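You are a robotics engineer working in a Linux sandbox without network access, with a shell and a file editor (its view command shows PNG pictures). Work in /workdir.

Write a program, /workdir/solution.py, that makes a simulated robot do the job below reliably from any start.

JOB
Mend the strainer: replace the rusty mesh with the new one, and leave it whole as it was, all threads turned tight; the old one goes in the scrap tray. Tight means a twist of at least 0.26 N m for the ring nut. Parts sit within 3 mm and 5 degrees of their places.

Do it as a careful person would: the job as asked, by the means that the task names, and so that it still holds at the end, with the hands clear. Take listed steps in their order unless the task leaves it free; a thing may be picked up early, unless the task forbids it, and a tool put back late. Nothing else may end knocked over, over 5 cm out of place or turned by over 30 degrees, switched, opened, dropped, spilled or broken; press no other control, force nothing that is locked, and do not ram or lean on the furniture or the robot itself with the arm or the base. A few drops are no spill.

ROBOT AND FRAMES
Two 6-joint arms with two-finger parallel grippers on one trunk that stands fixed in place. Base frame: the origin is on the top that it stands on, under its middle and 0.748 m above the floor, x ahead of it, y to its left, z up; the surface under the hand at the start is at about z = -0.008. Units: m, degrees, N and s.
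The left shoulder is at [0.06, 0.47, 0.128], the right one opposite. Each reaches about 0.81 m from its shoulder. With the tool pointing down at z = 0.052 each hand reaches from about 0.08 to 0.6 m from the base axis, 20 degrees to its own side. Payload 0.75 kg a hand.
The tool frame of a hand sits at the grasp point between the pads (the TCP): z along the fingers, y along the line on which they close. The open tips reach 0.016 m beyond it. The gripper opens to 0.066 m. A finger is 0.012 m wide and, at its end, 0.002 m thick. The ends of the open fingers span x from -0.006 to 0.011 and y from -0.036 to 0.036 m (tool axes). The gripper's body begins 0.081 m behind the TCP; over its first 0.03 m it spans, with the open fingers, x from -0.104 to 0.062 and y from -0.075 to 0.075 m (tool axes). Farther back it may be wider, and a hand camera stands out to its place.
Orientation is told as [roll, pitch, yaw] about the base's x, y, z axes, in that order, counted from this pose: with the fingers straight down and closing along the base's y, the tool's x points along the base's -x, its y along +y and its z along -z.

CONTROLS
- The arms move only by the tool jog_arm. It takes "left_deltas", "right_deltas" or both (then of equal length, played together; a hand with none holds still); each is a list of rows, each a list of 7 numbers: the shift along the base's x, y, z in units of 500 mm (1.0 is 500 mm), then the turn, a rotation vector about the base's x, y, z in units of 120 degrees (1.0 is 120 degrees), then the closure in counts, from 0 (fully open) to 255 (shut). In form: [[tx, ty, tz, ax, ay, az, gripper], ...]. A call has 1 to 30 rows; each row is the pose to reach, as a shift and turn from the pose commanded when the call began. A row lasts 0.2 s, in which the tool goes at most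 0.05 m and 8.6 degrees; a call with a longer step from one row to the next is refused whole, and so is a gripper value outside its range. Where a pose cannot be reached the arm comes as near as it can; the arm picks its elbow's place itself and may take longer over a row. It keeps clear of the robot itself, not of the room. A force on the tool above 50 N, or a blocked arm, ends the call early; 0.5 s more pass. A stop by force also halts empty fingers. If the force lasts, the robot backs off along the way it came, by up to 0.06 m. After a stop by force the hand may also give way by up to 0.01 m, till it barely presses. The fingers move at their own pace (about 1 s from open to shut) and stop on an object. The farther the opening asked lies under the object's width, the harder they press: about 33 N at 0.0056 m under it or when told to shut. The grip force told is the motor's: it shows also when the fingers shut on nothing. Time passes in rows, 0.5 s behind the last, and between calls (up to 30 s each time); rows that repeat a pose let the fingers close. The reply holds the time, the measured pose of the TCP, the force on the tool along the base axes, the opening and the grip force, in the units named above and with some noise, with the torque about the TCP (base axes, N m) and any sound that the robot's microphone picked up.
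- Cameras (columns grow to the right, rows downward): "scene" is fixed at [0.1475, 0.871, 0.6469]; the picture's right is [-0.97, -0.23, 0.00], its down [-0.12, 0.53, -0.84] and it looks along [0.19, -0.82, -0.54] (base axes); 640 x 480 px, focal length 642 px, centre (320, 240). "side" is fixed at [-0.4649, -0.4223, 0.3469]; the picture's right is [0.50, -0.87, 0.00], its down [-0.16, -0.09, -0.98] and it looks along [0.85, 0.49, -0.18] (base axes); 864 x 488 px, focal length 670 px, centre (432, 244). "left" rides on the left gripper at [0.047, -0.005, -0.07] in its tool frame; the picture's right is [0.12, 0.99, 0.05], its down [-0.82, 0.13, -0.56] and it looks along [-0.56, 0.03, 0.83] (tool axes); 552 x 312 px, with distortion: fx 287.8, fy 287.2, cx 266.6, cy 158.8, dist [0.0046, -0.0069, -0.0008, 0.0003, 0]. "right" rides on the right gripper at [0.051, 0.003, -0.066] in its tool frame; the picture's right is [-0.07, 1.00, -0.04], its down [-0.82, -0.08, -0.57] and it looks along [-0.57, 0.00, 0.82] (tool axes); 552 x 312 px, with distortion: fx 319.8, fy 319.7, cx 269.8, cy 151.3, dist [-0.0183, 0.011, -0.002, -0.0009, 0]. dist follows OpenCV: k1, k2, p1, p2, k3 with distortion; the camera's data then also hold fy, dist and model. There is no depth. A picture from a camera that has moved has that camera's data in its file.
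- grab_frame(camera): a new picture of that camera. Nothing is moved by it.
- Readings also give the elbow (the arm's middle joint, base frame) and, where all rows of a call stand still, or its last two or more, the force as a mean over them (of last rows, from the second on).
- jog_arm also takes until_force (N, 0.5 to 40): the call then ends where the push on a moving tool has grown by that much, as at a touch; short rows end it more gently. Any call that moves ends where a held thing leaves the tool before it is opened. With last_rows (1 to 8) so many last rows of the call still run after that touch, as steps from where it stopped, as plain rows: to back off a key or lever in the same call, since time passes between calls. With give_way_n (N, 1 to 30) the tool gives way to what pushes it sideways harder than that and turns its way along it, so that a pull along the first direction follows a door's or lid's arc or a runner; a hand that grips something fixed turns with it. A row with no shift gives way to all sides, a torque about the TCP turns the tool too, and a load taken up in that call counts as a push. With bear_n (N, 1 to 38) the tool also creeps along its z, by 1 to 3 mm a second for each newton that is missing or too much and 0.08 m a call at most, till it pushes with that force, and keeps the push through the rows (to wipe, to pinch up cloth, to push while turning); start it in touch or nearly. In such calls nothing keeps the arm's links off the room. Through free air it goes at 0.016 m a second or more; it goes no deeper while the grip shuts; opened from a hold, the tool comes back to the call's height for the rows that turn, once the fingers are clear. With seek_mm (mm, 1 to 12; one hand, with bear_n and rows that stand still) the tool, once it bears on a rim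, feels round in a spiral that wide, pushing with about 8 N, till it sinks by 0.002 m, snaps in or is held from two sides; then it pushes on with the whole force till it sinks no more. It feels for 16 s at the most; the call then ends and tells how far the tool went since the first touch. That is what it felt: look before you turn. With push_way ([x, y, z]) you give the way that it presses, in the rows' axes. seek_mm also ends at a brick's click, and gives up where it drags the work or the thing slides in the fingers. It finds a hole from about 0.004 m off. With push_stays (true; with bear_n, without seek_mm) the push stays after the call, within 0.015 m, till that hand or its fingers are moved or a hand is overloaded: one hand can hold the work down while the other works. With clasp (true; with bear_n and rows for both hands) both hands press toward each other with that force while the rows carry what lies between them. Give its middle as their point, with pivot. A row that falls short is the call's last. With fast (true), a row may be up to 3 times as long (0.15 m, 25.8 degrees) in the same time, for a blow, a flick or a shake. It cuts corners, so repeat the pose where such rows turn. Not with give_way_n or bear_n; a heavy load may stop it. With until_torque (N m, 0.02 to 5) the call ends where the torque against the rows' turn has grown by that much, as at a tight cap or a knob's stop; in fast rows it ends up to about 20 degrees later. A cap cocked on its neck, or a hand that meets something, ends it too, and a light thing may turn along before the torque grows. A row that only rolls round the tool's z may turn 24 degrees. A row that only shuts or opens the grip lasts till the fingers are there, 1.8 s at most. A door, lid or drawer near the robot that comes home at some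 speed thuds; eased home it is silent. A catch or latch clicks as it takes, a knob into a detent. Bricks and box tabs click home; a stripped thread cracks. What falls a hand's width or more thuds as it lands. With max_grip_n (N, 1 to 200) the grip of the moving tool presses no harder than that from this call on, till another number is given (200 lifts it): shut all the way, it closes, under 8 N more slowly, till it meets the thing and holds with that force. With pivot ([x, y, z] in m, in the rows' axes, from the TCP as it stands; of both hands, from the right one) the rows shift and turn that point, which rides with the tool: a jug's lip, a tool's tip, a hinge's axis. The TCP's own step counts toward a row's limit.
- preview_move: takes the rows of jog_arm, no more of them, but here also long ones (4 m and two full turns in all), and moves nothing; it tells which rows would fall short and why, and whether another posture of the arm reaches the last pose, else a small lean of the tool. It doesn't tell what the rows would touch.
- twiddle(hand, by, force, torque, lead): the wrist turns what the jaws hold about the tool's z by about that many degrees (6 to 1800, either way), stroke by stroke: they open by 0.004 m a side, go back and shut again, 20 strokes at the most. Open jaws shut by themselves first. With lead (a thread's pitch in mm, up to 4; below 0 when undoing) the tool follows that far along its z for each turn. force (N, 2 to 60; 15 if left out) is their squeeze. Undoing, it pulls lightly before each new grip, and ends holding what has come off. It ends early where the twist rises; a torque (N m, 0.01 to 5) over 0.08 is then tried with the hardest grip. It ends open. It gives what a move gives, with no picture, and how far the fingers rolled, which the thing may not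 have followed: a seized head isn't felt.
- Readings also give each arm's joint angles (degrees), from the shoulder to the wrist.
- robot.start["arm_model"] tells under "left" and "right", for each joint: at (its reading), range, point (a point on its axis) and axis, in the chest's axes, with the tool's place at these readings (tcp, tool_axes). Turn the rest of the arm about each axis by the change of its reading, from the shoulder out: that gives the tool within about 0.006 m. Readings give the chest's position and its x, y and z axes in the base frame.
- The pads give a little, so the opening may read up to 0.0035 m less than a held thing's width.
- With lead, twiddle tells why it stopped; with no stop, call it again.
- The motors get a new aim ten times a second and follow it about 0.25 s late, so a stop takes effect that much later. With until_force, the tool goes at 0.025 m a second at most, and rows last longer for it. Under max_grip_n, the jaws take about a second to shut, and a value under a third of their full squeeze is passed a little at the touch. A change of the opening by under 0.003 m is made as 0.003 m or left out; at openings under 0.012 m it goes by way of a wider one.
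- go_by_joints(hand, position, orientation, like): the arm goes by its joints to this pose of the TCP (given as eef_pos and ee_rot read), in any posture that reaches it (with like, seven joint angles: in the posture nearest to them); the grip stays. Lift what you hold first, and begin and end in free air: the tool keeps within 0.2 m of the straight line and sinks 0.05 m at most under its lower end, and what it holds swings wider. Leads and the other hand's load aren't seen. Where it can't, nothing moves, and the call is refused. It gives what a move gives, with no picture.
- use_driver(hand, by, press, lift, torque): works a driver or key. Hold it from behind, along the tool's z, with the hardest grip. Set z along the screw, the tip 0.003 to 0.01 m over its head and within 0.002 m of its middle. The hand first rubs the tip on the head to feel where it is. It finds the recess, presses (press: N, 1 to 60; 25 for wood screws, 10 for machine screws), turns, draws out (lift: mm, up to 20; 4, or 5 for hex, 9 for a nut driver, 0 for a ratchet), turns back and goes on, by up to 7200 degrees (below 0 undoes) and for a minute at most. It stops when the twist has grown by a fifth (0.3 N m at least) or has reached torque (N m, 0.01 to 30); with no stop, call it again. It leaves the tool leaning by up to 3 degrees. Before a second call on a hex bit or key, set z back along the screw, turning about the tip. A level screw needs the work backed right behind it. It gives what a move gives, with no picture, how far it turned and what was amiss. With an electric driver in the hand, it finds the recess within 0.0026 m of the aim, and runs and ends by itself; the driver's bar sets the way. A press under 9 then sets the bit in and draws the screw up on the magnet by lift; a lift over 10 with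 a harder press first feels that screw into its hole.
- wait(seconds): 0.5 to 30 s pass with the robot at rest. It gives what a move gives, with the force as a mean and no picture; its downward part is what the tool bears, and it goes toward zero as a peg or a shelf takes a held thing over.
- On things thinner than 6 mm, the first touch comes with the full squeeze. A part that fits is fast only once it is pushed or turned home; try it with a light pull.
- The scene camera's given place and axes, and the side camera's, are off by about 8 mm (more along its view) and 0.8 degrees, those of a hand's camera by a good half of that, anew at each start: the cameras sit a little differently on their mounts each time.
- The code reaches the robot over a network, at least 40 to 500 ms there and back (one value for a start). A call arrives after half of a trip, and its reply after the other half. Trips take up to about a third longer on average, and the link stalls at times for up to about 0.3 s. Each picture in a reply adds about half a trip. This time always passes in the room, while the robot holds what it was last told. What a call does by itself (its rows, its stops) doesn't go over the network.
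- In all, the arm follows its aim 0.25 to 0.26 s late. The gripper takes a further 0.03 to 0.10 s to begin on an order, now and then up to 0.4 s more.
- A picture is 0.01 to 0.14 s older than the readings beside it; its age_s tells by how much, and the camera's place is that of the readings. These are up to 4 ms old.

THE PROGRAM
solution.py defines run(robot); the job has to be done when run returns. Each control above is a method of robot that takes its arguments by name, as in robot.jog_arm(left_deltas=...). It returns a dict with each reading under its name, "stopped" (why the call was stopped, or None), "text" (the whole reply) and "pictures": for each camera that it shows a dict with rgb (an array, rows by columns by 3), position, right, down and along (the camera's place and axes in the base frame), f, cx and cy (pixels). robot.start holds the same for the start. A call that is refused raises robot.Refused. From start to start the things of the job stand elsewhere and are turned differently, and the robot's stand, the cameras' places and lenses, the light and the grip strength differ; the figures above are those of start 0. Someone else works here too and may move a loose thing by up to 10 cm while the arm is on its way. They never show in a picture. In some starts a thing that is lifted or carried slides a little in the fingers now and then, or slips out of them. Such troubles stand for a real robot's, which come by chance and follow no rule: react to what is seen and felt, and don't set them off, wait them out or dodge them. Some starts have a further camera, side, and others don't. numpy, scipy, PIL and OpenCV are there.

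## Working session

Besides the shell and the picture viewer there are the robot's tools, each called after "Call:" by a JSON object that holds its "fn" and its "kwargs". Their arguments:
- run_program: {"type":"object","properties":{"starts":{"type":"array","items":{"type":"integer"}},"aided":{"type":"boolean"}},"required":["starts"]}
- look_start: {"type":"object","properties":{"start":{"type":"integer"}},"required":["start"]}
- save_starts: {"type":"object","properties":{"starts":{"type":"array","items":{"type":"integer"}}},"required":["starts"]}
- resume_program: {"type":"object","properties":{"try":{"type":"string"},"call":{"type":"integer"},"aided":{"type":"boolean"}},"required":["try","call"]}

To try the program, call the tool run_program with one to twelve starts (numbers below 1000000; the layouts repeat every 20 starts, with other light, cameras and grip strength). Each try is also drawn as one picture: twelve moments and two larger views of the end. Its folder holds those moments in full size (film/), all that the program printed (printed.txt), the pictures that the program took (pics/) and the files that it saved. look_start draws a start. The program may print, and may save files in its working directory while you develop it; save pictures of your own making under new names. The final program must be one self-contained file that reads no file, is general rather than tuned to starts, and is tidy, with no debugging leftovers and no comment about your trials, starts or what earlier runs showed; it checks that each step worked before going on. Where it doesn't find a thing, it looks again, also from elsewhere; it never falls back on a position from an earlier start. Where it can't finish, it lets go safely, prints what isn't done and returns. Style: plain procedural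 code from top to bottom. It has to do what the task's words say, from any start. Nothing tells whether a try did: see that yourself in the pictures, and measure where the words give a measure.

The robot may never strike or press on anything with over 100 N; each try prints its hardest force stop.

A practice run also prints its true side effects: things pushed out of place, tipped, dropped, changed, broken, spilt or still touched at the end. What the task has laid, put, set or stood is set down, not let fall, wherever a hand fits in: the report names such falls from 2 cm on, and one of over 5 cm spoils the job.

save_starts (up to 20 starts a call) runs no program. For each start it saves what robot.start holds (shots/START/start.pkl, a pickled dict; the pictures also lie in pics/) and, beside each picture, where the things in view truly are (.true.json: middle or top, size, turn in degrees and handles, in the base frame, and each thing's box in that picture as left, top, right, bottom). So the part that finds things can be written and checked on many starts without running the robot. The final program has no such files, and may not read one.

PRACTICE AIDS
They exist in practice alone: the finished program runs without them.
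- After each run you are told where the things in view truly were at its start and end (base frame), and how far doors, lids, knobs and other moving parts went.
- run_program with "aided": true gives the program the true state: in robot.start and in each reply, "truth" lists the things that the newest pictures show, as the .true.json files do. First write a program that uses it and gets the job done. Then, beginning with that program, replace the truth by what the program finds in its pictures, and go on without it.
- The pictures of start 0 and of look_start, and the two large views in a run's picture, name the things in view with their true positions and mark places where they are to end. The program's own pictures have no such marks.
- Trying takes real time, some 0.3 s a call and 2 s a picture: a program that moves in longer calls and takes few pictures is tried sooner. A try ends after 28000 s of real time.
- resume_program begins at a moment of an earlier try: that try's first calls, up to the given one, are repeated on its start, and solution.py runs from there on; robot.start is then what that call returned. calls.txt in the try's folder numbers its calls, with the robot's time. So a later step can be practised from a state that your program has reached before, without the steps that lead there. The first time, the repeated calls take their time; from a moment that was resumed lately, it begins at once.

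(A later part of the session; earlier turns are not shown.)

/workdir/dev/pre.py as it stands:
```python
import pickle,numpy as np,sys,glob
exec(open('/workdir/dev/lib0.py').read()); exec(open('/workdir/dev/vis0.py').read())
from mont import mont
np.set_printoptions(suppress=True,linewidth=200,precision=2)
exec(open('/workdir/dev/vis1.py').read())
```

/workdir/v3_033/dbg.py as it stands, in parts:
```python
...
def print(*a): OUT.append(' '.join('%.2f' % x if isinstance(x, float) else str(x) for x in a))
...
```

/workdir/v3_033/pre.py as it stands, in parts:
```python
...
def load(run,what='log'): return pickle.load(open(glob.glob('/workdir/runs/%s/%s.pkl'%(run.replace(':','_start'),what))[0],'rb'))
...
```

```bash
cd /workdir && cat v3/f_handle.py; cat xp/seat4.py; cat v3/dbg.py
```

```text
# ---------------------------------------------------------------- handling parts

MEETING = np.array([200.0, 0.0, 265.0])


def upright(hand, spot, R):
    """The tool pose near these axes at which the held part stands on a spot; with none, the TCP is there."""
    held = S.held[hand]
    if not held:
        return spot, R
    R = turn_onto(R @ held.axes[:, 2], UP) @ R
    return spot - R @ held.origin, R


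def seize(hand, name, origin, axes):
    """Shut the fingers on a part that has this pose."""
    kind = PARTS[name]
    p, R = place(hand), tool_axes(hand)
    if abs(grip(hand, 0) - kind.width) > 4:
        raise Trouble("the fingers missed the %s" % name)
    S.held[hand] = types.SimpleNamespace(name=name, stack=dict(kind.carried), origin=R.T @ (origin - p) * [1, 0, 1], axes=R.T @ axes)
    S.loose.pop(name, None)


def release(hand):
    """Let the held part go and rise clear of it."""
    kind = PARTS[S.held[hand].name]
    ease(hand)
    p, R, top = place(hand), tool_axes(hand), hull(S.held[hand].stack, *held_pose(hand))[:, 2].max()
    S.held[hand] = None
    grip(hand, kind.gape)
    glide(hand, drawn_in(hand, np.r_[p[:2], top + 30], R), R, 10)


def close_in(hand, name, foot, R):
    """The last step before a grip: the plug's short handle is found by touching the disc under it."""
    if name == "plug":
        grip(hand, 20)
        if not feel(hand, foot + 18 * UP, R, 6):
            raise Trouble("the fingers did not meet the plug")


def take(hand, name, tilt=0.0):
    """Pick up a loose part."""
    kind = PARTS[name]
    fit = find_standing(hand, name)
    R = stance(hand, fit.origin + kind.hold * UP, kind.gape, tilt, but=[name])
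    travel(hand, fit.origin + (kind.height + 35) * UP, R)
    for height, across in ((kind.height + 25, 2), (kind.height + 12, 1.2), (kind.hold, 0.8), (kind.hold, 1.2)):
        fit.axes = np.eye(3)
        fit = follow(watch(hand), name, fit)
        settle(hand, fit.origin + height * UP, R, across)
        if height > kind.height + 20:
            grip(hand, kind.gape)
    close_in(hand, name, fit.origin, R)
    seize(hand, name, fit.origin, np.eye(3))
    watch(hand)
    glide(hand, place(hand) + 30 * UP, R, 10)
    watch(hand)


def take_lying(hand, name, fit):
    """Pick up a lying mesh by one end, from the board's side if there is room; the hand leans away from the mast."""
    kind, middle = PARTS[name], middle_of(name, fit)

    def axes_for(yaw):
        way = about_z(yaw)[:, 0]
        bank = -15 * np.sign(np.cross(way, middle)[2]) if norm(middle[:2]) < 150 else 0
        return turn(way * bank) @ posture(yaw, 35), way

    def merit(yaw):
        R, way = axes_for(yaw)
        room = min(clearance(middle - 17 * way + 10 * UP, R, kind.gape, obstacles(hand, [name])), 0)
        return room - max(0, abs(wrap(yaw - outward(hand, middle))) - 120) - 10 * np.sign(way @ (S.head[hand] - middle))

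    yaw = max((bearing(fit.axes[:, 2]) + flip for flip in (0, 180)), key=merit)
    R, way = axes_for(yaw)
    travel(hand, middle - 30 * way - 85 * R[:, 2], R)
    grip(hand, kind.gape)
    for distance in (45, 20, 6):
        fit = follow(watch(hand), name, fit)
        R, way = axes_for(yaw + wrap(bearing(fit.axes[:, 2]) - yaw, 180))
        p = middle_of(name, fit) - 17 * way + 11 * np.cross(way, R[:, 1]) - distance * R[:, 2]
        settle(hand, p, R, 1.5)
    fit = follow(watch(hand), name, fit)
    if not feel(hand, p - 18 * UP, R, 5):
        raise Trouble("the fingers did not get down to the %s" % name)
    ease(hand)
    seize(hand, name, middle_of(name, fit) + way * kind.height / 2, turn_onto(UP, -way))
    glide(hand, place(hand) - 60 * R[:, 2], R, 10)
    watch(hand)


def ready_place(hand):
    return MEETING + [35, 175 * SIDE[hand], 0]


def detect_offer(view, stack, origin, axes, reach):
    """The mesh that the other hand holds out, within this reach of a guess."""
    places = [entry for z in np.linspace(-0.5, 0.5, 5) * reach for entry in scan(view, stack, origin + z * axes[:, 2], axes, reach, axes[:, :2])]
    for spread in ((5, 5, 8, 4, 4, 0.01), (2, 2, 4, 2, 2, 0.01)):
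        fits = close_fits(view, stack, places + [(1, origin, axes)], spread, 0)
        places = [(fit.score, fit.origin, fit.axes) for fit in fits]
    if not fits:
        raise Trouble("the %s hand does not see the mesh" % view.hand)
    return clearest(fits)


def reach_for_offer(hand, stack, origin, axes, facing):
    """Bring the open fingers round the free end of the mesh; they go on only where two looks agree."""
    fit, depths = detect_offer(watch(hand), stack, origin, axes, 55), [-50, -25, -8, 4, 13]
    for _ in range(10):
        R = turn_onto(facing[:, 2], fit.axes[:, 2]) @ facing
        settle(hand, fit.origin + R @ [15 if depths[0] < -30 else 0, 0, depths[0]], R, 1.5, 1.5)
        before, fit = fit, detect_offer(watch(hand), stack, fit.origin, fit.axes, 30 if depths[0] < -20 else 8)
        print("apart", depths[0], fit.score, tool_axes(hand).T @ (fit.origin - place(hand)))  # DBG
        depths = depths[1:] if norm(fit.origin - before.origin) < 4 + abs(depths[0]) / 8 else depths
        if not depths:
            return fit
    raise Trouble("the %s hand does not get to the mesh" % hand)


def hand_over(giver, name):
    """One hand holds a mesh out sideways, by itself or by its plug; the other grips its free end and draws it away."""
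    taker, held = OTHER[giver], S.held[giver]
    toward = np.array([0.0, SIDE[giver], 0.0])
    stack = {shape: foot - held.stack["mesh"] for shape, foot in held.stack.items()}
    offer = DOWN if "plug" in stack else posture(-90 * SIDE[giver], 35)
    offer, facing = turn_onto(offer @ held.axes[:, 2], toward) @ offer, turn_onto(-UP, toward) @ DOWN
    grip(taker, WIDE)
    for hand in (giver, taker):
        travel(hand, ready_place(hand), DOWN)
    S.at_work = set(HANDS)
    try:
        glide(giver, MEETING - offer @ (held.origin + held.stack["mesh"] * held.axes[:, 2]), offer)
        glide(taker, MEETING - 85 * toward + 30 * facing[:, 0], facing)
        watch(giver)
        origin, axes = held_pose(giver)
        fit = reach_for_offer(taker, stack, origin + held.stack["mesh"] * axes[:, 2], axes, facing)
        seize(taker, name, fit.origin + PARTS[name].height * fit.axes[:, 2], fit.axes @ DOWN)
        if "plug" not in stack:
            S.held[giver] = None
            grip(giver, WIDE)
        glide(taker, place(taker) - 45 * fit.axes[:, 2], tool_axes(taker), 3)
        del held.stack["mesh"]
    finally:
        for hand in (taker, giver):
            glide(hand, ready_place(hand), DOWN)
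    for hand in HANDS:
        watch(hand)


def find_standing(hand, name):
    """Find a loose part; a lying mesh is first passed to the other hand, which stands it up."""
    for _ in range(3):
        take_turn(hand)
        grip(hand, WIDE)
        fit, helper = find_part(hand, name), OTHER[hand]
        if fit.axes[2, 2] > 0.5:
            return fit
        set_aside(helper, helper)
        take_turn(hand)
        take_lying(hand, name, fit)
        hand_over(hand, name)
        set_aside(helper, hand)
    raise Trouble("the %s does not stay upright" % name)


def set_aside(hand, fetcher):
    if S.held[hand]:
        take_turn(hand)
        put_down(hand, free_spot(hand, S.held[hand].name, fetcher))


def put_down(hand, spot):
    """Stand the held part on a spot."""
    name = S.held[hand].name
    kind = PARTS[name]
    R = stance(hand, spot + kind.hold * UP, kind.gape, but=["tray"] if name == "old mesh" else [])
    spot = spot - min(S.held[hand].stack.values()) * UP
    travel(hand, *upright(hand, spot + 35 * UP, R))
    watch(hand)
    glide(hand, *upright(hand, spot + 12 * UP, R), 10)
    if not feel(hand, *upright(hand, spot - 20 * UP, R), 6):
        raise Trouble("the %s found no footing" % name)
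    S.loose[name] = S.last_seen[name] = held_pose(hand)[0]
    release(hand)


def head_stance(hand, height):
    """Tool axes for work on the head, with its pipes to either side of the picture where the reach allows."""
    p = S.head[hand] + height * UP
    tilt = tilt_for(hand, p)
    offset = wrap(S.heading[hand] + 90 - outward(hand, p), 180)
    return posture(outward(hand, p) + (0 if tilt else offset), tilt)


def hover(hand, height, R, across=0.7):
    """Bring the held part's foot, or else the TCP, onto the head's axis at this height."""
    for _ in range(4):
        settle(hand, *upright(hand, S.head[hand] + height * UP, R), across)
        view = watch(hand)
        sight_head(view)
        miss = upright(hand, S.head[hand] + height * UP, R)[0] - place(hand)
        if norm(miss[:2]) < across + 0.2 and abs(miss[2]) < 2.5:
            break
    return view


def come_over(hand, height, R):
    travel(hand, *upright(hand, S.head[hand] + height * UP, R))
    sight_head(watch(hand), (5, 5, 4, 1, 1, 4))
    hover(hand, height, R, 1.5)


def lift_off(hand, name):
    """Draw the uppermost part off the head."""
    kind = PARTS[name]
    foot = S.stack[kind.shape]
    grip(hand, WIDE)
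    find_head(hand)
    R = head_stance(hand, foot + kind.hold + kind.draw)
    come_over(hand, foot + kind.height + 28, R)
    grip(hand, kind.gape)
    hover(hand, foot + kind.hold, R, 0.9)
    close_in(hand, name, S.head[hand] + foot * UP, R)
    seize(hand, name, S.head[hand] + foot * UP, np.eye(3))
    p = place(hand)
    glide(hand, p + 12 * UP, R, 3)
    for _ in range(6):
        if place(hand)[2] < p[2] + 8:
            nudge(hand, 3)
    view, rise = watch(hand), place(hand)[2] - p[2]
    fits = [track(view, {"head": 0}, S.head[hand] + z * UP, about_z(S.heading[hand]), (2, 2, 1.5, 1, 1, 3)) for z in (0, rise)]
    print("lift", name, rise, support(hand), *[x for fit in fits for x in (fit.score, fit.origin - S.head[hand])])  # DBG
    if rise < 8 or best(fits).origin[2] > S.head[hand][2] + 0.6 * rise:
        feel(hand, p - 3 * UP, R, 6)
        release(hand)
        raise Trouble("the %s does not come off" % name)
    set_stage(kind.stage - 1)
    glide(hand, p + kind.draw * UP, R, 6)


def pass_gate(hand, before, behind, slack, R):
    """Line the held part up at one height and lower it past another; where it catches, try a little to the side."""
    if held_pose(hand)[0][2] > S.head[hand][2] + before + 15:
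        feel(hand, *upright(hand, S.head[hand] + (before + 4) * UP, R), 7, 5)
    for offset in spots_round(np.zeros(3), ((0, 1), (slack, 5), (1.9 * slack, 8))):
        hover(hand, before, R, 0.6)
        feel(hand, *upright(hand, S.head[hand] + offset + (behind - 1) * UP, R), 8)
        print("gate", S.held[hand].name, held_pose(hand)[0] - S.head[hand], behind)  # DBG
        if held_pose(hand)[0][2] < S.head[hand][2] + behind:
            return
    raise Trouble("the %s does not go in" % S.held[hand].name)


def seat(hand, name):
    """Lower the held part onto the head and push it home."""
    kind = PARTS[name]
    home = SEATS[kind.shape]
    find_head(hand, yaw_of(head_stance(hand, home + kind.hold + kind.draw)))
    R = head_stance(hand, home + kind.hold + kind.draw)
    come_over(hand, home + kind.draw, R)
    for before, behind, slack in kind.gates:
        pass_gate(hand, home + before, home + behind, slack, R)
    feel(hand, *upright(hand, S.head[hand] + (home - 8) * UP, R), 8)
    feel(hand, place(hand) - 15 * UP, tool_axes(hand), kind.push)
    print("seat", name, held_pose(hand)[0] - S.head[hand])  # DBG
    set_stage(kind.stage)
    release(hand)

def obs(tag):
    look('right'); LOG[-1]['note']=tag; LOG[-1]['F']=S.reply['left_contact_force']
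def tr(tag):
    obs(tag); g=lambda n: TRUTH[n]; h=g('strainer head'); a=wrap(g('ring nut')['yaw']-h['yaw'])
    print(tag, 'L',len(LOG)-1,'ring', a, 'bowl', wrap(g('strainer bowl')['yaw']-h['yaw']), 'knob', wrap(g('drain knob')['yaw']-h['yaw']), 'head', h['yaw'], np.round((np.array(g('strainer bowl')['centre'])-h['centre'])*1000))
    return a
def flex(hand, shift):
    angles, run = read_joints(hand), np.zeros(6)
    run[3:5] = np.degrees(np.linalg.solve(forward(hand, angles)[2][:2, 3:5], shift[:2]))
    uptake = np.where(np.abs(run) > 0.015, np.sign(run) * FRICTION - S.strain[hand], 0)
    play(hand, [forward(hand, angles + lead(hand) + run + uptake)[:2]] * 2)
def ring_off(hand,note):
    view=watch(hand); LOG[-1]['note']=note
    fit=track(view,{'ring':-10},S.head[hand]+(S.stack['ring']+10)*UP,np.eye(3),(1.5,1.5,1,.1,.1,.01))
    return view.tool.T@(fit.origin-view.tcp)
def test(hand,palm,a):
    grip_ring(hand,W[0],palm+3.6); bear(hand,10); rec=['y %.2f'%ring_off(hand,'ring')[1]]
    if a>40: a+=turn_ring(hand,20-a,10,10)
    n=0
    while a>-45 and n<9 and twist(hand)<.5:
        a+=turn_ring(hand,-2,15,12); n+=twist(hand)>.17
        if twist(hand)>.15: rec.append('%.0f:%.2f'%(a,twist(hand)))
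    rec.append('|')
    while a<15:
        a+=turn_ring(hand,3,15,12)
        if twist(hand)<-.15: rec.append('%.0f:%.2f'%(a,twist(hand)))
    turn_ring(hand,100-a,10,8); rec.append('y %.2f'%ring_off(hand,'ring')[1])
    leave_ring(hand); print('  test',*rec)
W=[0]
def neutral(hand,h,yaw=-90):
    R=posture(yaw); glide(hand,np.r_[place(hand)[:2],floor(hand)+92],posture(yaw_of(tool_axes(hand)))); glide(hand,np.r_[place(hand)[:2],floor(hand)+92],R)
    sight_head(watch(hand), (3, 3, 1.5, 0.5, 0.5, 6)); hover(hand,h,R,.7); W[0]=wrist(hand); return R
def pinch(hand,yaw,want,width):
    R=neutral(hand,89,yaw); rest(hand); rec=[]
    for _ in range(8):
        off=ring_off(hand,'servo')[1]-want; rec.append(off)
        if abs(off)<.08: break
        flex(hand,0.8*off*R[:,1])
    w=grip(hand,width); print('  pinch',*rec,'w',w,'held',ring_off(hand,'held')[1],S.reply['left_contact_force']); grip(hand,WIDE)
def open_up():
    hand=S.worker; take_turn(hand); find_head(hand)
    facing=turn_onto(-UP,np.array([0,1.,0]))@DOWN; p=S.head['right']+[-50,-150,135]
    glide('right',p+[0,-60,100],facing); glide('right',p+[0,-40,0],facing); glide('right',p,facing); rest('right'); tr('virgin')
    palm=straddle(hand); neutral(hand,85); a=tr('start'); test(hand,palm,a)
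    for want,width in ((0,37),(0,30),(0.3,37),(0,37),(-.3,37),(0,30),(.6,37),(0,39)):
        pinch(hand,-180,0,width); pinch(hand,-90,want,width); a=tr('want %s %d'%(want,width)); test(hand,palm,a)
    raise SystemError


import pickle, copy, sys, zlib, base64, traceback
np.set_printoptions(suppress=True, precision=1, linewidth=200)
LOG, MOVES, STEPS, TRUTH, CALLS = [], [], [], {}, [0]
def _who():
    f, o = sys._getframe(2), []
    while f and f.f_code.co_name not in ('attempt', 'run'):
        if not f.f_code.co_name.startswith(('_', '<')): o.append(f.f_code.co_name)
        f = f.f_back
    return '/'.join(o[::-1])
def _state(): return copy.deepcopy({k: x for k, x in vars(S).items() if k not in ('robot', 'reply')})
def _reply(): return {k: x for k, x in S.reply.items() if k not in ('pictures', 'truth', 'arm_model')}
def _truth(r):
    for t in r.get('truth') or []: TRUTH[t['name']] = dict(t, t=r.get('t'))
def look(hand):
    r = S.robot.grab_frame(camera=hand); _truth(r)
    v = make_view(hand, r['pictures'][hand], opening(hand))
    pic = dict(v.picture); pic['rgb'] = cv2.imencode('.jpg', pic['rgb'], [cv2.IMWRITE_JPEG_QUALITY, 97, cv2.IMWRITE_JPEG_SAMPLING_FACTOR, cv2.IMWRITE_JPEG_SAMPLING_FACTOR_444])[1]
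    LOG.append(dict(hand=hand, picture=pic, width=opening(hand), truth=r.get('truth'), reply=_reply(), tag=_who(), state=_state(), fits=[], move=len(MOVES)))
    v.log = LOG[-1]
    return v
_track = track
def track(view, stack, origin, axes, spread, pivot=0.0):
    f = _track(view, stack, origin, axes, spread, pivot)
    if hasattr(view, 'log'): view.log['fits'].append(dict(by=_who().split('/')[-1], stack=dict(stack), guess=origin, origin=f.origin, axes=f.axes, score=f.score, seen=f.seen, eye=view.eye, cam=view.axes))
    return f
_play = play
def play(hand, poses):
    q0, l0, a0 = read_joints(hand), lead(hand), S.aim[hand][0]
    try: _play(hand, poses)
    finally:
        MOVES.append(dict(hand=hand, q0=q0, l0=l0, q1=read_joints(hand), l1=lead(hand), n=len(poses), t=S.reply['t'], F=S.reply[hand + '_contact_force'], T=S.reply[hand + '_ft_torque'], tw=twist(hand), by=_who(), w=opening(hand), heard=S.reply.get('heard'), stopped=S.reply['stopped'], p=place(hand), R=tool_axes(hand), head=S.head.get(hand), aim=S.aim[hand][0], foot=held_pose(hand)[0] if S.held[hand] else None))
        if S.reply['stopped'] or S.reply.get('heard'): print('   !!', S.reply['t'], hand, _who(), S.reply['stopped'], S.reply.get('heard'))
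_attempt = attempt
def attempt(step, *arguments):
    STEPS.append(dict(state=_state(), reply=_reply(), look=len(LOG), move=len(MOVES), name=step.__name__, args=arguments))
    if RESUME and len(STEPS) <= RESUME[0]: return
    if len(STEPS) > STOP: raise SystemError('stop')
    print('#%d' % (len(STEPS) - 1), step.__name__, *arguments[:2], 't', S.reply['t'], 'L', len(LOG), 'M', len(MOVES))
    return _attempt(step, *arguments)
_begin = begin
def begin(robot):
    if RESUME: vars(S).update(pickle.loads(zlib.decompress(base64.b64decode(RESUME[1])))); S.robot = robot
    else: _begin(robot)
_run = run
_print = print
OUT = []
def print(*a): OUT.append(' '.join('%.2f' % x if isinstance(x, float) else str(x) for x in a))
def run(robot):
    try: _run(robot)
    except Exception: OUT.append('END ' + traceback.format_exc()[-500:])
    finally:
        for n, x in (('log', LOG), ('moves', MOVES), ('steps', STEPS)): pickle.dump(x, open(n + '.pkl', 'wb'))
        open('out.txt', 'w').write('\n'.join(OUT) + '\n')
        _print('\n'.join(o[:300] for o in OUT if o.startswith(('Trouble', 'END', 'Not done'))), 'steps', len(STEPS), 't', S.reply['t'], 'L', len(LOG), 'M', len(MOVES))
```

```bash
cd /workdir && ls runs | tail -12 && cat runs/039*/out.txt | cut -c1-260 | head -120; cat see.py; cat mk3.py
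```

```text
036_start3
036_start4
037_start0
037_start1
037_start3
037_start4
038_start0
038_start1
038_start3
039_start0
039_start1
039_start3
#0 survey t 0.00 L 0 M 0
skew left -1.14 [70.1 30.4  0.9] [-2.  -2.6  1.4]
skew right 2.96 [ 71.  -28.5  -2.8] [-0.2  4.5  0.9]
#1 open_up t 35.20 L 9 M 12
virgin L 10 ring 0.00 bowl 0.00 knob 0.00 head -91.00 [ 0.  0. 68.]
palm [ 0.2 -0.3 76.1]
start L 18 ring 0.00 bowl 0.00 knob 0.00 head -91.00 [ 0.  0. 68.]
grip [-0.4 -0.3 -0.2] 1.73
  test y -0.02 -0:0.42 -1:0.68 | 0:-0.32 3:-0.29 7:-0.28 y 0.20
Trouble: the strainer is not where it was.
virgin L 29 ring 101.00 bowl 0.00 knob 0.00 head -92.00 [ 0.  0. 68.]
palm [ 0.2 -0.6 76. ]
start L 37 ring 101.00 bowl 0.00 knob 0.00 head -92.00 [ 0.  0. 68.]
grip [0.2 0.5 0.2] 0.13
  test y 0.05 | y -0.10
  pinch 0.27 0.14 0.12 0.13 0.14 0.13 0.05 w 38.70 held -0.84 [0.2, -0.3, -0.6]
  pinch 0.46 0.42 0.01 w 38.70 held -0.15 [-1.3, 3.7, 0.0]
want 0 37 L 59 ring 103.00 bowl -1.00 knob -1.00 head -92.00 [ 0. -1. 68.]
grip [-0.9  0.4  0. ] 0.22
  test y 0.03 | y 0.10
  pinch 0.73 0.65 0.65 -1.34 -1.58 0.16 0.32 -1.06 w 38.10 held 1.01 [0.0, 1.4, 0.5]
  pinch 0.19 0.41 0.37 0.37 0.36 -0.99 -0.35 0.80 w 38.10 held 0.50 [-1.1, 1.3, 0.9]
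want 0 30 L 86 ring 102.00 bowl -1.00 knob -1.00 head -92.00 [ 0.  1. 68.]
grip [-0.1 -0.7 -0.1] 0.89
  test y -0.13 | y -0.05
  pinch -0.16 -0.16 -0.16 -0.16 -0.16 -0.16 -0.08 w 38.70 held 0.02 [1.2, -2.7, 0.0]
  pinch 0.01 w 38.70 held 0.50 [0.6, 1.3, 0.9]
want 0.3 37 L 105 ring 103.00 bowl -1.00 knob -1.00 head -92.00 [-1.  0. 68.]
grip [ 0.1 -0.6  0.7] 1.09
  test y -0.00 | y 0.02
  pinch -0.88 -0.89 1.50 -0.51 -0.51 -1.22 -0.86 1.93 w 38.70 held -0.19 [0.1, -0.5, 1.3]
  pinch 0.72 0.72 0.71 -1.32 -0.52 0.35 -0.09 -0.11 w 38.70 held -0.06 [-0.3, 2.0, -0.6]
want 0 37 L 132 ring 103.00 bowl -1.00 knob -1.00 head -92.00 [ 1.  0. 68.]
grip [-0.5 -0.6  0.5] 0.71
  test y 0.00 3:0.24 2:0.32 -0:0.30 -2:0.38 -3:0.64 | -1:-0.32 2:-0.32 y 0.11
  pinch -1.00 -1.00 1.01 0.52 0.52 0.50 0.50 -2.00 w 38.70 held -0.52 [0.9, -0.9, 0.8]
  pinch -0.29 -0.29 0.37 0.20 0.19 0.17 -0.14 -0.32 w 38.70 held -0.49 [0.3, 0.7, -0.2]
want -0.3 37 L 159 ring 103.00 bowl -1.00 knob -1.00 head -92.00 [ 1. -1. 68.]
grip [-0.1  0.1  0.3] -0.20
  test y -0.03 | y -0.02
  pinch -0.41 -0.40 -0.30 -0.30 1.13 0.07 w 38.10 held -0.84 [1.7, -2.2, 2.7]
  pinch 0.57 0.56 0.55 -1.66 -0.95 0.90 0.90 0.76 w 38.10 held -0.52 [-1.4, 1.7, 0.7]
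want 0 30 L 184 ring 102.00 bowl -2.00 knob -2.00 head -92.00 [ 0.  0. 68.]
grip [-0.5  0.9  0.1] 0.39
  test y 0.02 | y 0.06
  pinch -0.68 -0.66 0.90 0.25 0.22 0.22 0.20 -0.26 w 38.70 held -0.36 [-1.5, 3.1, 0.8]
  pinch -0.23 0.41 0.25 -0.32 -0.43 0.95 0.82 -0.93 w 38.70 held 0.49 [-1.3, 1.4, -0.4]
want 0.6 37 L 211 ring 102.00 bowl -2.00 knob -2.00 head -92.00 [ 0. -1. 68.]
grip [ 0.1 -0.5  0.4] 0.84
  test y -0.11 | y -0.03
  pinch -0.03 w 39.10 held 0.15 [-1.6, 1.4, -1.4]
  pinch 0.23 0.23 -0.22 0.35 0.16 0.17 0.17 0.15 w 39.10 held 0.08 [-0.6, 1.4, 0.2]
want 0 39 L 232 ring 103.00 bowl -2.00 knob -2.00 head -92.00 [ 0.  0. 68.]
grip [-0.2  0.2  0.5] 0.34
  test y 0.02 2:0.29 -1:0.26 -2:0.46 -4:0.61 | -1:-0.36 y 0.15
END Traceback (most recent call last):
  File "solution.py", line 1708, in run
    try: _run(robot)
         ~~~~^^^^^^^
  File "solution.py", line 1650, in run
    if stuck or not attempt(step, *arguments):
                    ~~~~~~~^^^^^^^^^^^^^^^^^^
  File "solution.py", line 1698, in attempt
    return _attempt(step, *arguments)
  File "solution.py", line 1626, in attempt
    step(*arguments)
    ~~~~^^^^^^^^^^^^
  File "solution.py", line 1761, in open_up
    raise SystemError
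SystemError

#0 survey t 0.00 L 0 M 0
skew left -0.30 [69.8 29.3 -0.5] [ 0.2 -0.3  1.4]
skew right -1.38 [ 69.4 -22.9  -1.5] [-1.9 -1.3  1.1]
#1 open_up t 54.60 L 12 M 15
virgin L 13 ring 0.00 bowl 0.00 knob 0.00 head -94.00 [ 0.  0. 67.]
palm [-0.  -0.2 76.9]
start L 21 ring 0.00 bowl 0.00 knob 0.00 head -94.00 [ 0.  0. 67.]
grip [ 0.8 -0.4 -0.3] 1.42
  test y 0.20 -0:0.47 -0:0.80 | 0:-0.37 3:-0.35 6:-0.34 y -0.04
  pinch 12.14 10.94 7.48 3.90 3.03 1.80 -0.48 -0.46 w 37.90 held -8.52 [-4.2, -4.7, 2.6]
Trouble: row 1 steps farther than a row can; nothing moved.
virgin L 51 ring 100.00 bowl 6.00 knob 6.00 head -95.00 [ 1. -1. 67.]
palm [ 0.7 -0.7 76.6]
start L 59 ring 100.00 bowl 6.00 knob 6.00 head -95.00 [ 0. -1. 67.]
grip [0.4 0.3 0.6] -2.01
  test y 0.19 | y 0.13
  pinch -1.25 -0.56 1.74 -0.50 -0.37 -0.35 0.15 0.13 w 38.70 held 0.03 [0.3, -0.4, -0.4]
  pinch 0.35 0.36 0.35 0.36 -1.07 -0.60 0.79 0.37 w 38.50 held -0.80 [0.8, -2.5, 0.4]
want 0 37 L 86 ring 102.00 bowl 6.00 knob 6.00 head -95.00 [ 1.  0. 67.]
grip [ 0.1 -0.1  0.2] -1.46
  test y 0.12 | y 0.15
  pinch -0.58 -0.44 1.36 0.68 -0.02 w 38.10 held -0.85 [-0.4, 0.8, 2.2]
  pinch -0.33 -0.29 -0.29 -0.30 1.34 0.88 -0.42 -0.24 w 38.10 held 0.49 [0.6, -2.0, 0.2]
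want 0 30 L 110 ring 102.00 bowl 6.00 knob 6.00 head -95.00 [-1. -1. 67.]
grip [0.4 0.1 0.1] 0.58
  test y 0.12 | y 0.05
  pinch -0.75 -0.52 -0.51 -0.00 w 38.70 held 0.66 [0.6, -1.9, 1.5]
  pinch -0.32 0.40 0.34 -0.81 0.48 0.03 w 38.70 held 0.02 [0.8, -1.1, -0.4]
want 0.3 37 L 131 ring 104.00 bowl 6.00 knob 6.00 head -96.00 [ 0.  0. 67.]
grip [-0.3  0.3  0.2] -1.06
  test y 0.20 | y 0.19
  pinch -0.65 -0.48 -0.46 0.12 0.26 0.24 0.24 0.25 w 38.50 held -0.19 [0.1, -1.6, 0.8]
  pinch -0.15 0.61 0.60 -0.43 -0.71 0.78 0.36 -0.82 w 38.70 held 0.51 [-0.8, 0.3, 0.5]
want 0 37 L 158 ring 101.00 bowl 6.00 knob 6.00 head -96.00 [-1.  0. 67.]
grip [-0.2 -0.5  0.1] -0.33
  test y 0.10 | y 0.24
  pinch -0.11 -0.12 -0.08 -0.08 -0.08 w 38.70 held 0.99 [-0.5, -0.2, 0.3]
  pinch 0.45 0.22 -1.01 0.14 0.14 0.14 0.14 -0.23 w 38.50 held -0.23 [1.5, -1.7, 0.4]
want -0.3 37 L 183 ring 101.00 bowl 6.00 knob 6.00 head -95.00 [ 0.  0. 67.]
grip [ 0.6 -0.5  0. ] -0.16
  test y 0.33 | y 0.21
  pinch -0.49 -0.16 -0.16 -0.16 -0.15 -0.14 -0.12 0.77 w 37.90 held -0.17 [1.6, -2.2, 1.0]
  pinch -0.88 -0.13 -0.12 1.06 0.62 -0.97 -0.34 -0.34 w 37.90 held 0.10 [1.0, 0.3, 0.1]
want 0 30 L 210 ring 100.00 bowl 5.00 knob 5.00 head -94.00 [ 0.  0. 67.]
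grip [ 0.4 -0.1 -0.6] 0.62
  test y 0.28 8:0.30 6:0.30 4:0.31 2:0.34 -0:0.34 -2:0.34 -3:0.56 | -1:-0.33 1:-0.38 5:-0.34 8:-0.29 y 0.16
  pinch -0.95 -0.36 -0.36 -0.35 -0.34 -0.35 -0.34 1.01 w 38.50 held 0.72 [0.1, -0.9, 0.6]
  pinch -1.33 -0.46 -0.46 -0.24 -0.23 0.86 0.84 0.48 w 38.50 held 0.55 [0.3, 1.4, 0.4]
want 0.6 37 L 237 ring 102.00 bowl 6.00 knob 6.00 head -94.00 [-1.  1. 67.]
"""see.py RUN:START i,j,a-b [scale] [cols] [raw]"""
exec(open('/workdir/v3/pre.py').read())
L=load(sys.argv[1]); idx=[]
for x in sys.argv[2].split(','):
    if '-' in x[1:]: a,b=x.split('-'); idx+=range(int(a),min(int(b)+1,len(L)))
    else: idx.append(int(x)%len(L))
s=float(sys.argv[3]) if len(sys.argv)>3 else 1; cols=int(sys.argv[4]) if len(sys.argv)>4 else 3
if os.path.exists('/tmp/m.png'): os.remove('/tmp/m.png')
mont([label(shown(L[i],s,len(sys.argv)<6),'%d %s %s'%(i,L[i]['hand'][0],L[i]['tag'][-50:])) for i in idx],min(cols,len(idx)))
"""mk3.py [stop=N] [res=RUN:STEP] [final] [extra=FILE]"""
import sys,glob,pickle,base64,zlib,os,py_compile
a=dict((x.split('=')+[''])[:2] for x in sys.argv[1:])
s=''.join(open(f).read() for f in sorted(glob.glob('/workdir/v3/[a-z]_*.py')))
if 'final' in a: s=''.join(l for l in s.splitlines(True) if '# DBG' not in l)
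else:
    res=None
    if 'res' in a:
        run,i=a['res'].split(':'); i=int(i); d=glob.glob('/workdir/runs/%s'%run)[0]; l=pickle.load(open(d+'/steps.pkl','rb'))[i]
        res=(i,base64.b64encode(zlib.compress(pickle.dumps(dict(l['state'],reply=l['reply'])))).decode())
        c=[x.split() for x in open(d+'/calls.txt')]; c=min((x for x in c if x[0].isdigit()),key=lambda x:abs(float(x[1])-l['reply']['t']))
        print(os.path.basename(d),'call',c,l['name'],l['reply']['t'])
    s+='\nRESUME = %r\nSTOP = %s\n'%(res,a.get('stop',999))+open('/workdir/v3/dbg.py').read()
    if 'extra' in a: s+=open(a['extra']).read()
open('/workdir/solution.py','w').write(s); py_compile.compile('/workdir/solution.py')
```

```bash
cd /workdir && cat runs/039_start1/out.txt | tail -9 | cut -c1-200; cat v3/pre.py; python3 - <<'E'
exec(open('/workdir/v3/pre.py').read())
L=load('039:0')
for i in range(212,240): print(i,L[i]['hand'],L[i].get('note'),L[i]['tag'][-40:],L[i]['width']) if i<len(L) else 0
E
python3 see.py 039:0 230,231,232,236 1.7 2 raw
```

```text
  File "solution.py", line 1698, in attempt
    return _attempt(step, *arguments)
  File "solution.py", line 1626, in attempt
    step(*arguments)
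    ~~~~^^^^^^^^^^^^
  File "solution.py", line 1761, in open_up
    raise SystemError
SystemError

import sys,glob,json,pickle,copy,os
sys.path.insert(0,'/workdir')
for _f in sorted(glob.glob('/workdir/v3/[a-z]_*.py')): exec(compile(open(_f).read(),_f,'exec'))
from mont import mont
np.set_printoptions(suppress=True,linewidth=200,precision=1)
def load(run,what='log'): return pickle.load(open(glob.glob('/workdir/runs/%s/%s.pkl'%(run.replace(':','_start'),what))[0],'rb'))
def picture(l):
    p=dict(l['picture'])
    if p['rgb'].ndim<3: p['rgb']=cv2.imdecode(p['rgb'],1)
    return p
def restore(l):
    vars(S).update(copy.deepcopy(l['state'])); S.reply=l['reply']; return make_view(l['hand'],picture(l),l['width'])
def big(rgb,s): return cv2.resize(rgb,None,fx=s,fy=s,interpolation=cv2.INTER_CUBIC)
def draw(im,uv,col,s,r=1):
    for u in np.reshape(uv,(-1,2)):
        if np.isfinite(u).all() and abs(u).max()<3000: cv2.circle(im,tuple(np.round(((u+.5)*s-.5)*8).astype(int)),int(8*r),col,-1,cv2.LINE_AA,3)
def label(im,t,y=14): cv2.putText(im,str(t),(3,y),0,.45,(255,0,255),1,cv2.LINE_AA); return im
def shown(l,s=1,fits=True):
    v=restore(l); im=big(v.picture['rgb'],s); best={}
    for f in l.get('fits',[]) if fits else []:
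        k=tuple(f['stack'])
        if k not in best or f['score']>best[k]['score']: best[k]=f
    for j,(f,c) in enumerate(zip(best.values(),((0,255,0),(0,255,255),(255,255,0),(255,0,0)))):
        v.eye,v.axes=f['eye'],f['cam']; draw(im,outline(v,f['stack'],f['origin'],f['axes'])[1],c,s,.8); label(im,'%s %.2f'%('+'.join(f['stack']),f['score']),30+14*j)
    return im
212 left None open_up/test/grip_ring/watch 65.69999999999999
213 left None open_up/test/grip_ring/hover/watch 65.69999999999999
214 left ring open_up/test/ring_off/watch 54.199999999999996
215 left ring open_up/test/ring_off/watch 54.199999999999996
216 left None open_up/pinch/neutral/watch 66.0
217 left None open_up/pinch/neutral/hover/watch 66.0
218 left None open_up/pinch/neutral/hover/watch 66.0
219 left servo open_up/pinch/ring_off/watch 66.0
220 left held open_up/pinch/ring_off/watch 39.1
221 left None open_up/pinch/neutral/watch 66.0
222 left None open_up/pinch/neutral/hover/watch 66.0
223 left servo open_up/pinch/ring_off/watch 66.0
224 left servo open_up/pinch/ring_off/watch 66.0
225 left servo open_up/pinch/ring_off/watch 66.0
226 left servo open_up/pinch/ring_off/watch 66.0
227 left servo open_up/pinch/ring_off/watch 66.0
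228 left servo open_up/pinch/ring_off/watch 66.0
229 left servo open_up/pinch/ring_off/watch 66.0
230 left servo open_up/pinch/ring_off/watch 66.0
231 left held open_up/pinch/ring_off/watch 39.1
232 right want 0 39 open_up/tr/obs 66.0
233 left None open_up/test/grip_ring/watch 66.0
234 left None open_up/test/grip_ring/hover/watch 66.0
235 left ring open_up/test/ring_off/watch 54.199999999999996
236 left ring open_up/test/ring_off/watch 53.900000000000006
```

View /tmp/m.png

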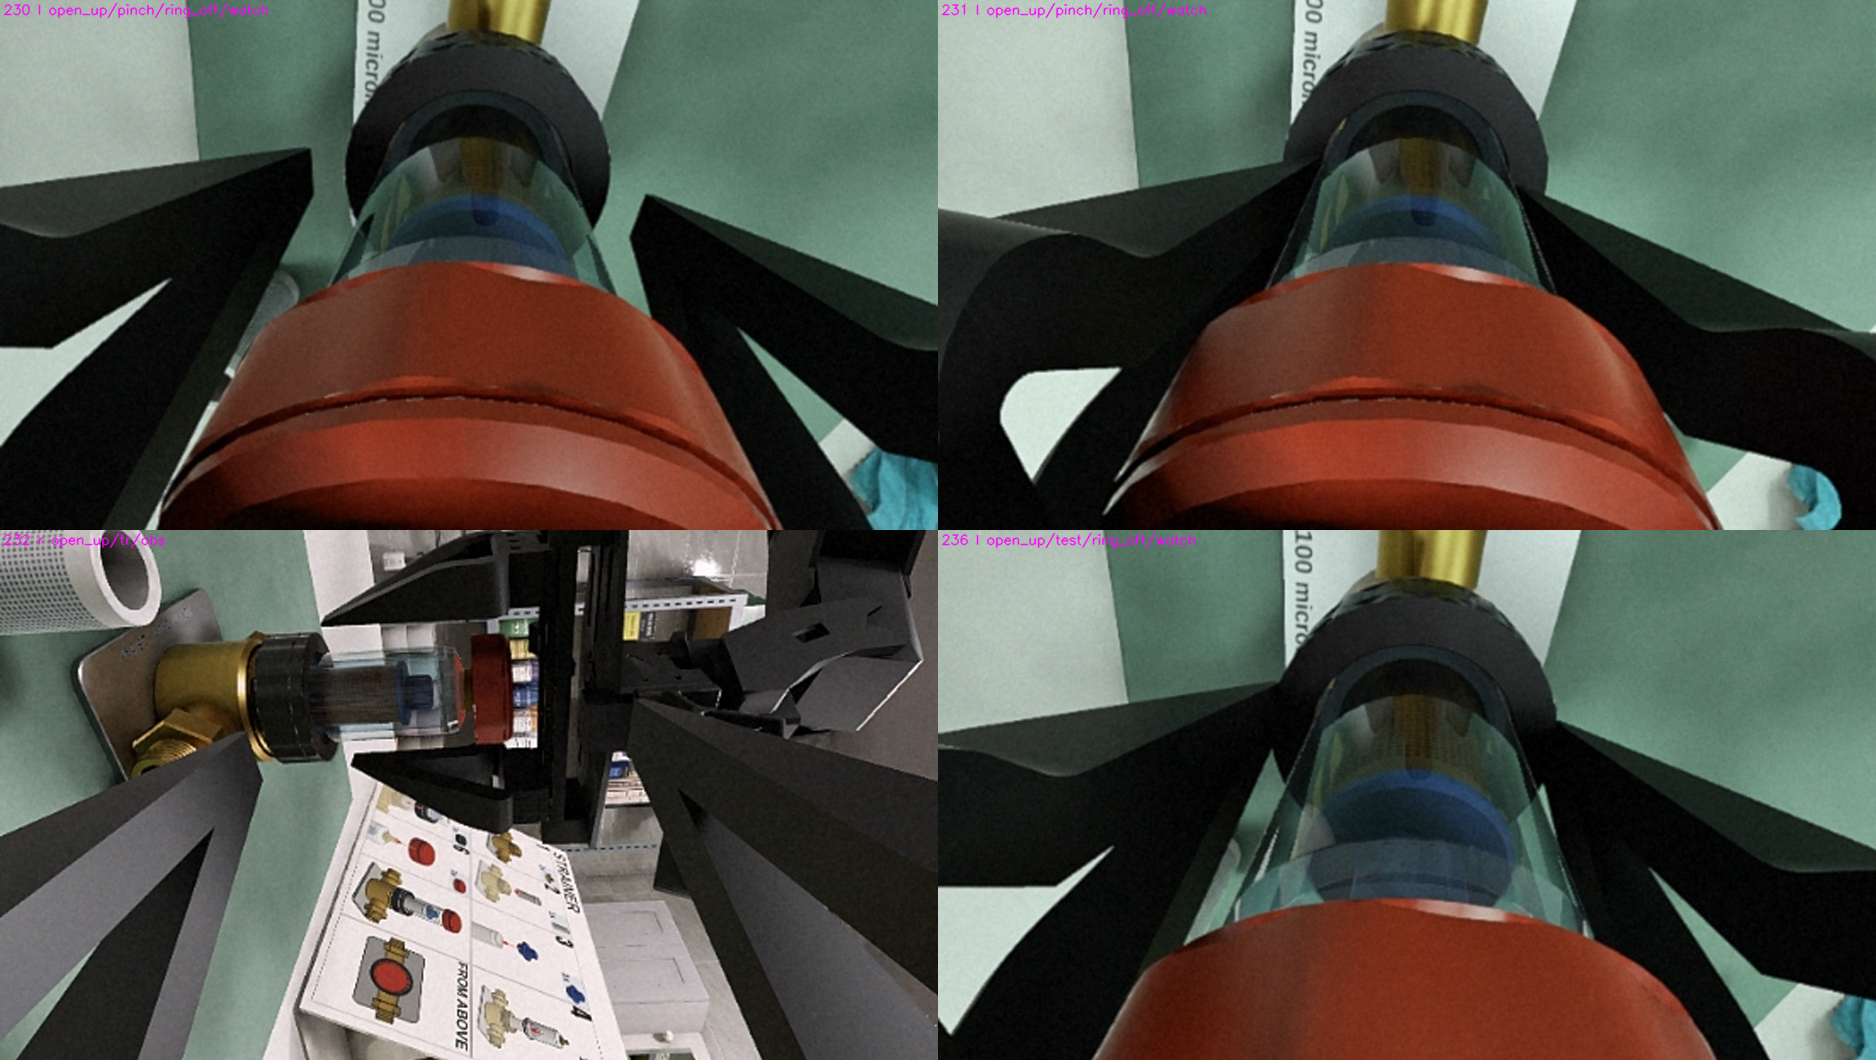

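```bash
cd /workdir && cat tw.py; python3 tw.py 033,034,035; ls /tmp/*.png | head; cat ed.py
```

```text
exec(open('/workdir/v3/pre.py').read())
rows=[]
for d in sorted(sum([glob.glob('/workdir/runs/%s_*'%r) for r in sys.argv[1].split(',')],[])):
    M=pickle.load(open(d+'/moves.pkl','rb')); tot=0; P=[]
    for m in M:
        if 50<m['w']<60 and m['by'].startswith('screw') and 'grip_ring' not in m['by']:
            tot+=(m['q1'][5]-m['q0'][5])
            if 'turn_ring' in m['by']: P.append((abs(tot),m['tw'],m['F'][2]))
    if P: rows.append((d.split('/')[-1].replace('_start',':'),np.array(P)))
ims=[]
for n,P in rows:
    im=np.full((150,560,3),255,np.uint8); X=lambda a:int((a-980)*2.5); Y=lambda t:int(135-t*200)
    for a in (1080,1145): cv2.line(im,(X(a),0),(X(a),150),(200,200,200))
    for t in (0,.26): cv2.line(im,(0,Y(t)),(560,Y(t)),(200,200,200))
    cv2.polylines(im,[np.array([[X(a),Y(f/60)] for a,t,f in P])],False,(120,200,120))
    cv2.polylines(im,[np.array([[X(a),Y(t)] for a,t,f in P])],False,(0,0,0),1,cv2.LINE_AA); im[:,-1]=0; im[-1]=0
    ims.append(label(im,n))
mont(ims,3)
/tmp/a.png
/tmp/b.png
/tmp/m.png
/tmp/m1.png
/tmp/s0.png
/tmp/s1.png

def sub(f,a,b,n=1):
    f='/workdir/v3/'+[x for x in __import__('os').listdir('/workdir/v3') if x.startswith(f)][0]
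    s=open(f).read(); assert s.count(a)==1 or (n==0 and a in s),(f,a,s.count(a)); open(f,'w').write(s.replace(a,b))
def fn(name,new):
    "replace a top-level function"
    import glob,re
    for f in glob.glob('/workdir/v3/[a-z]_*.py'):
        s=open(f).read(); m=re.search(r'^def %s\(.*\n(?:(?:[ ].*)?\n)*'%name,s,re.M)
        if m:
            old=m.group(0); tail=old[len(old.rstrip('\n')):]
            open(f,'w').write(s[:m.start()]+(new.strip('\n')+tail if new.strip() else '')+s[m.end():]); return
    raise KeyError(name)
```

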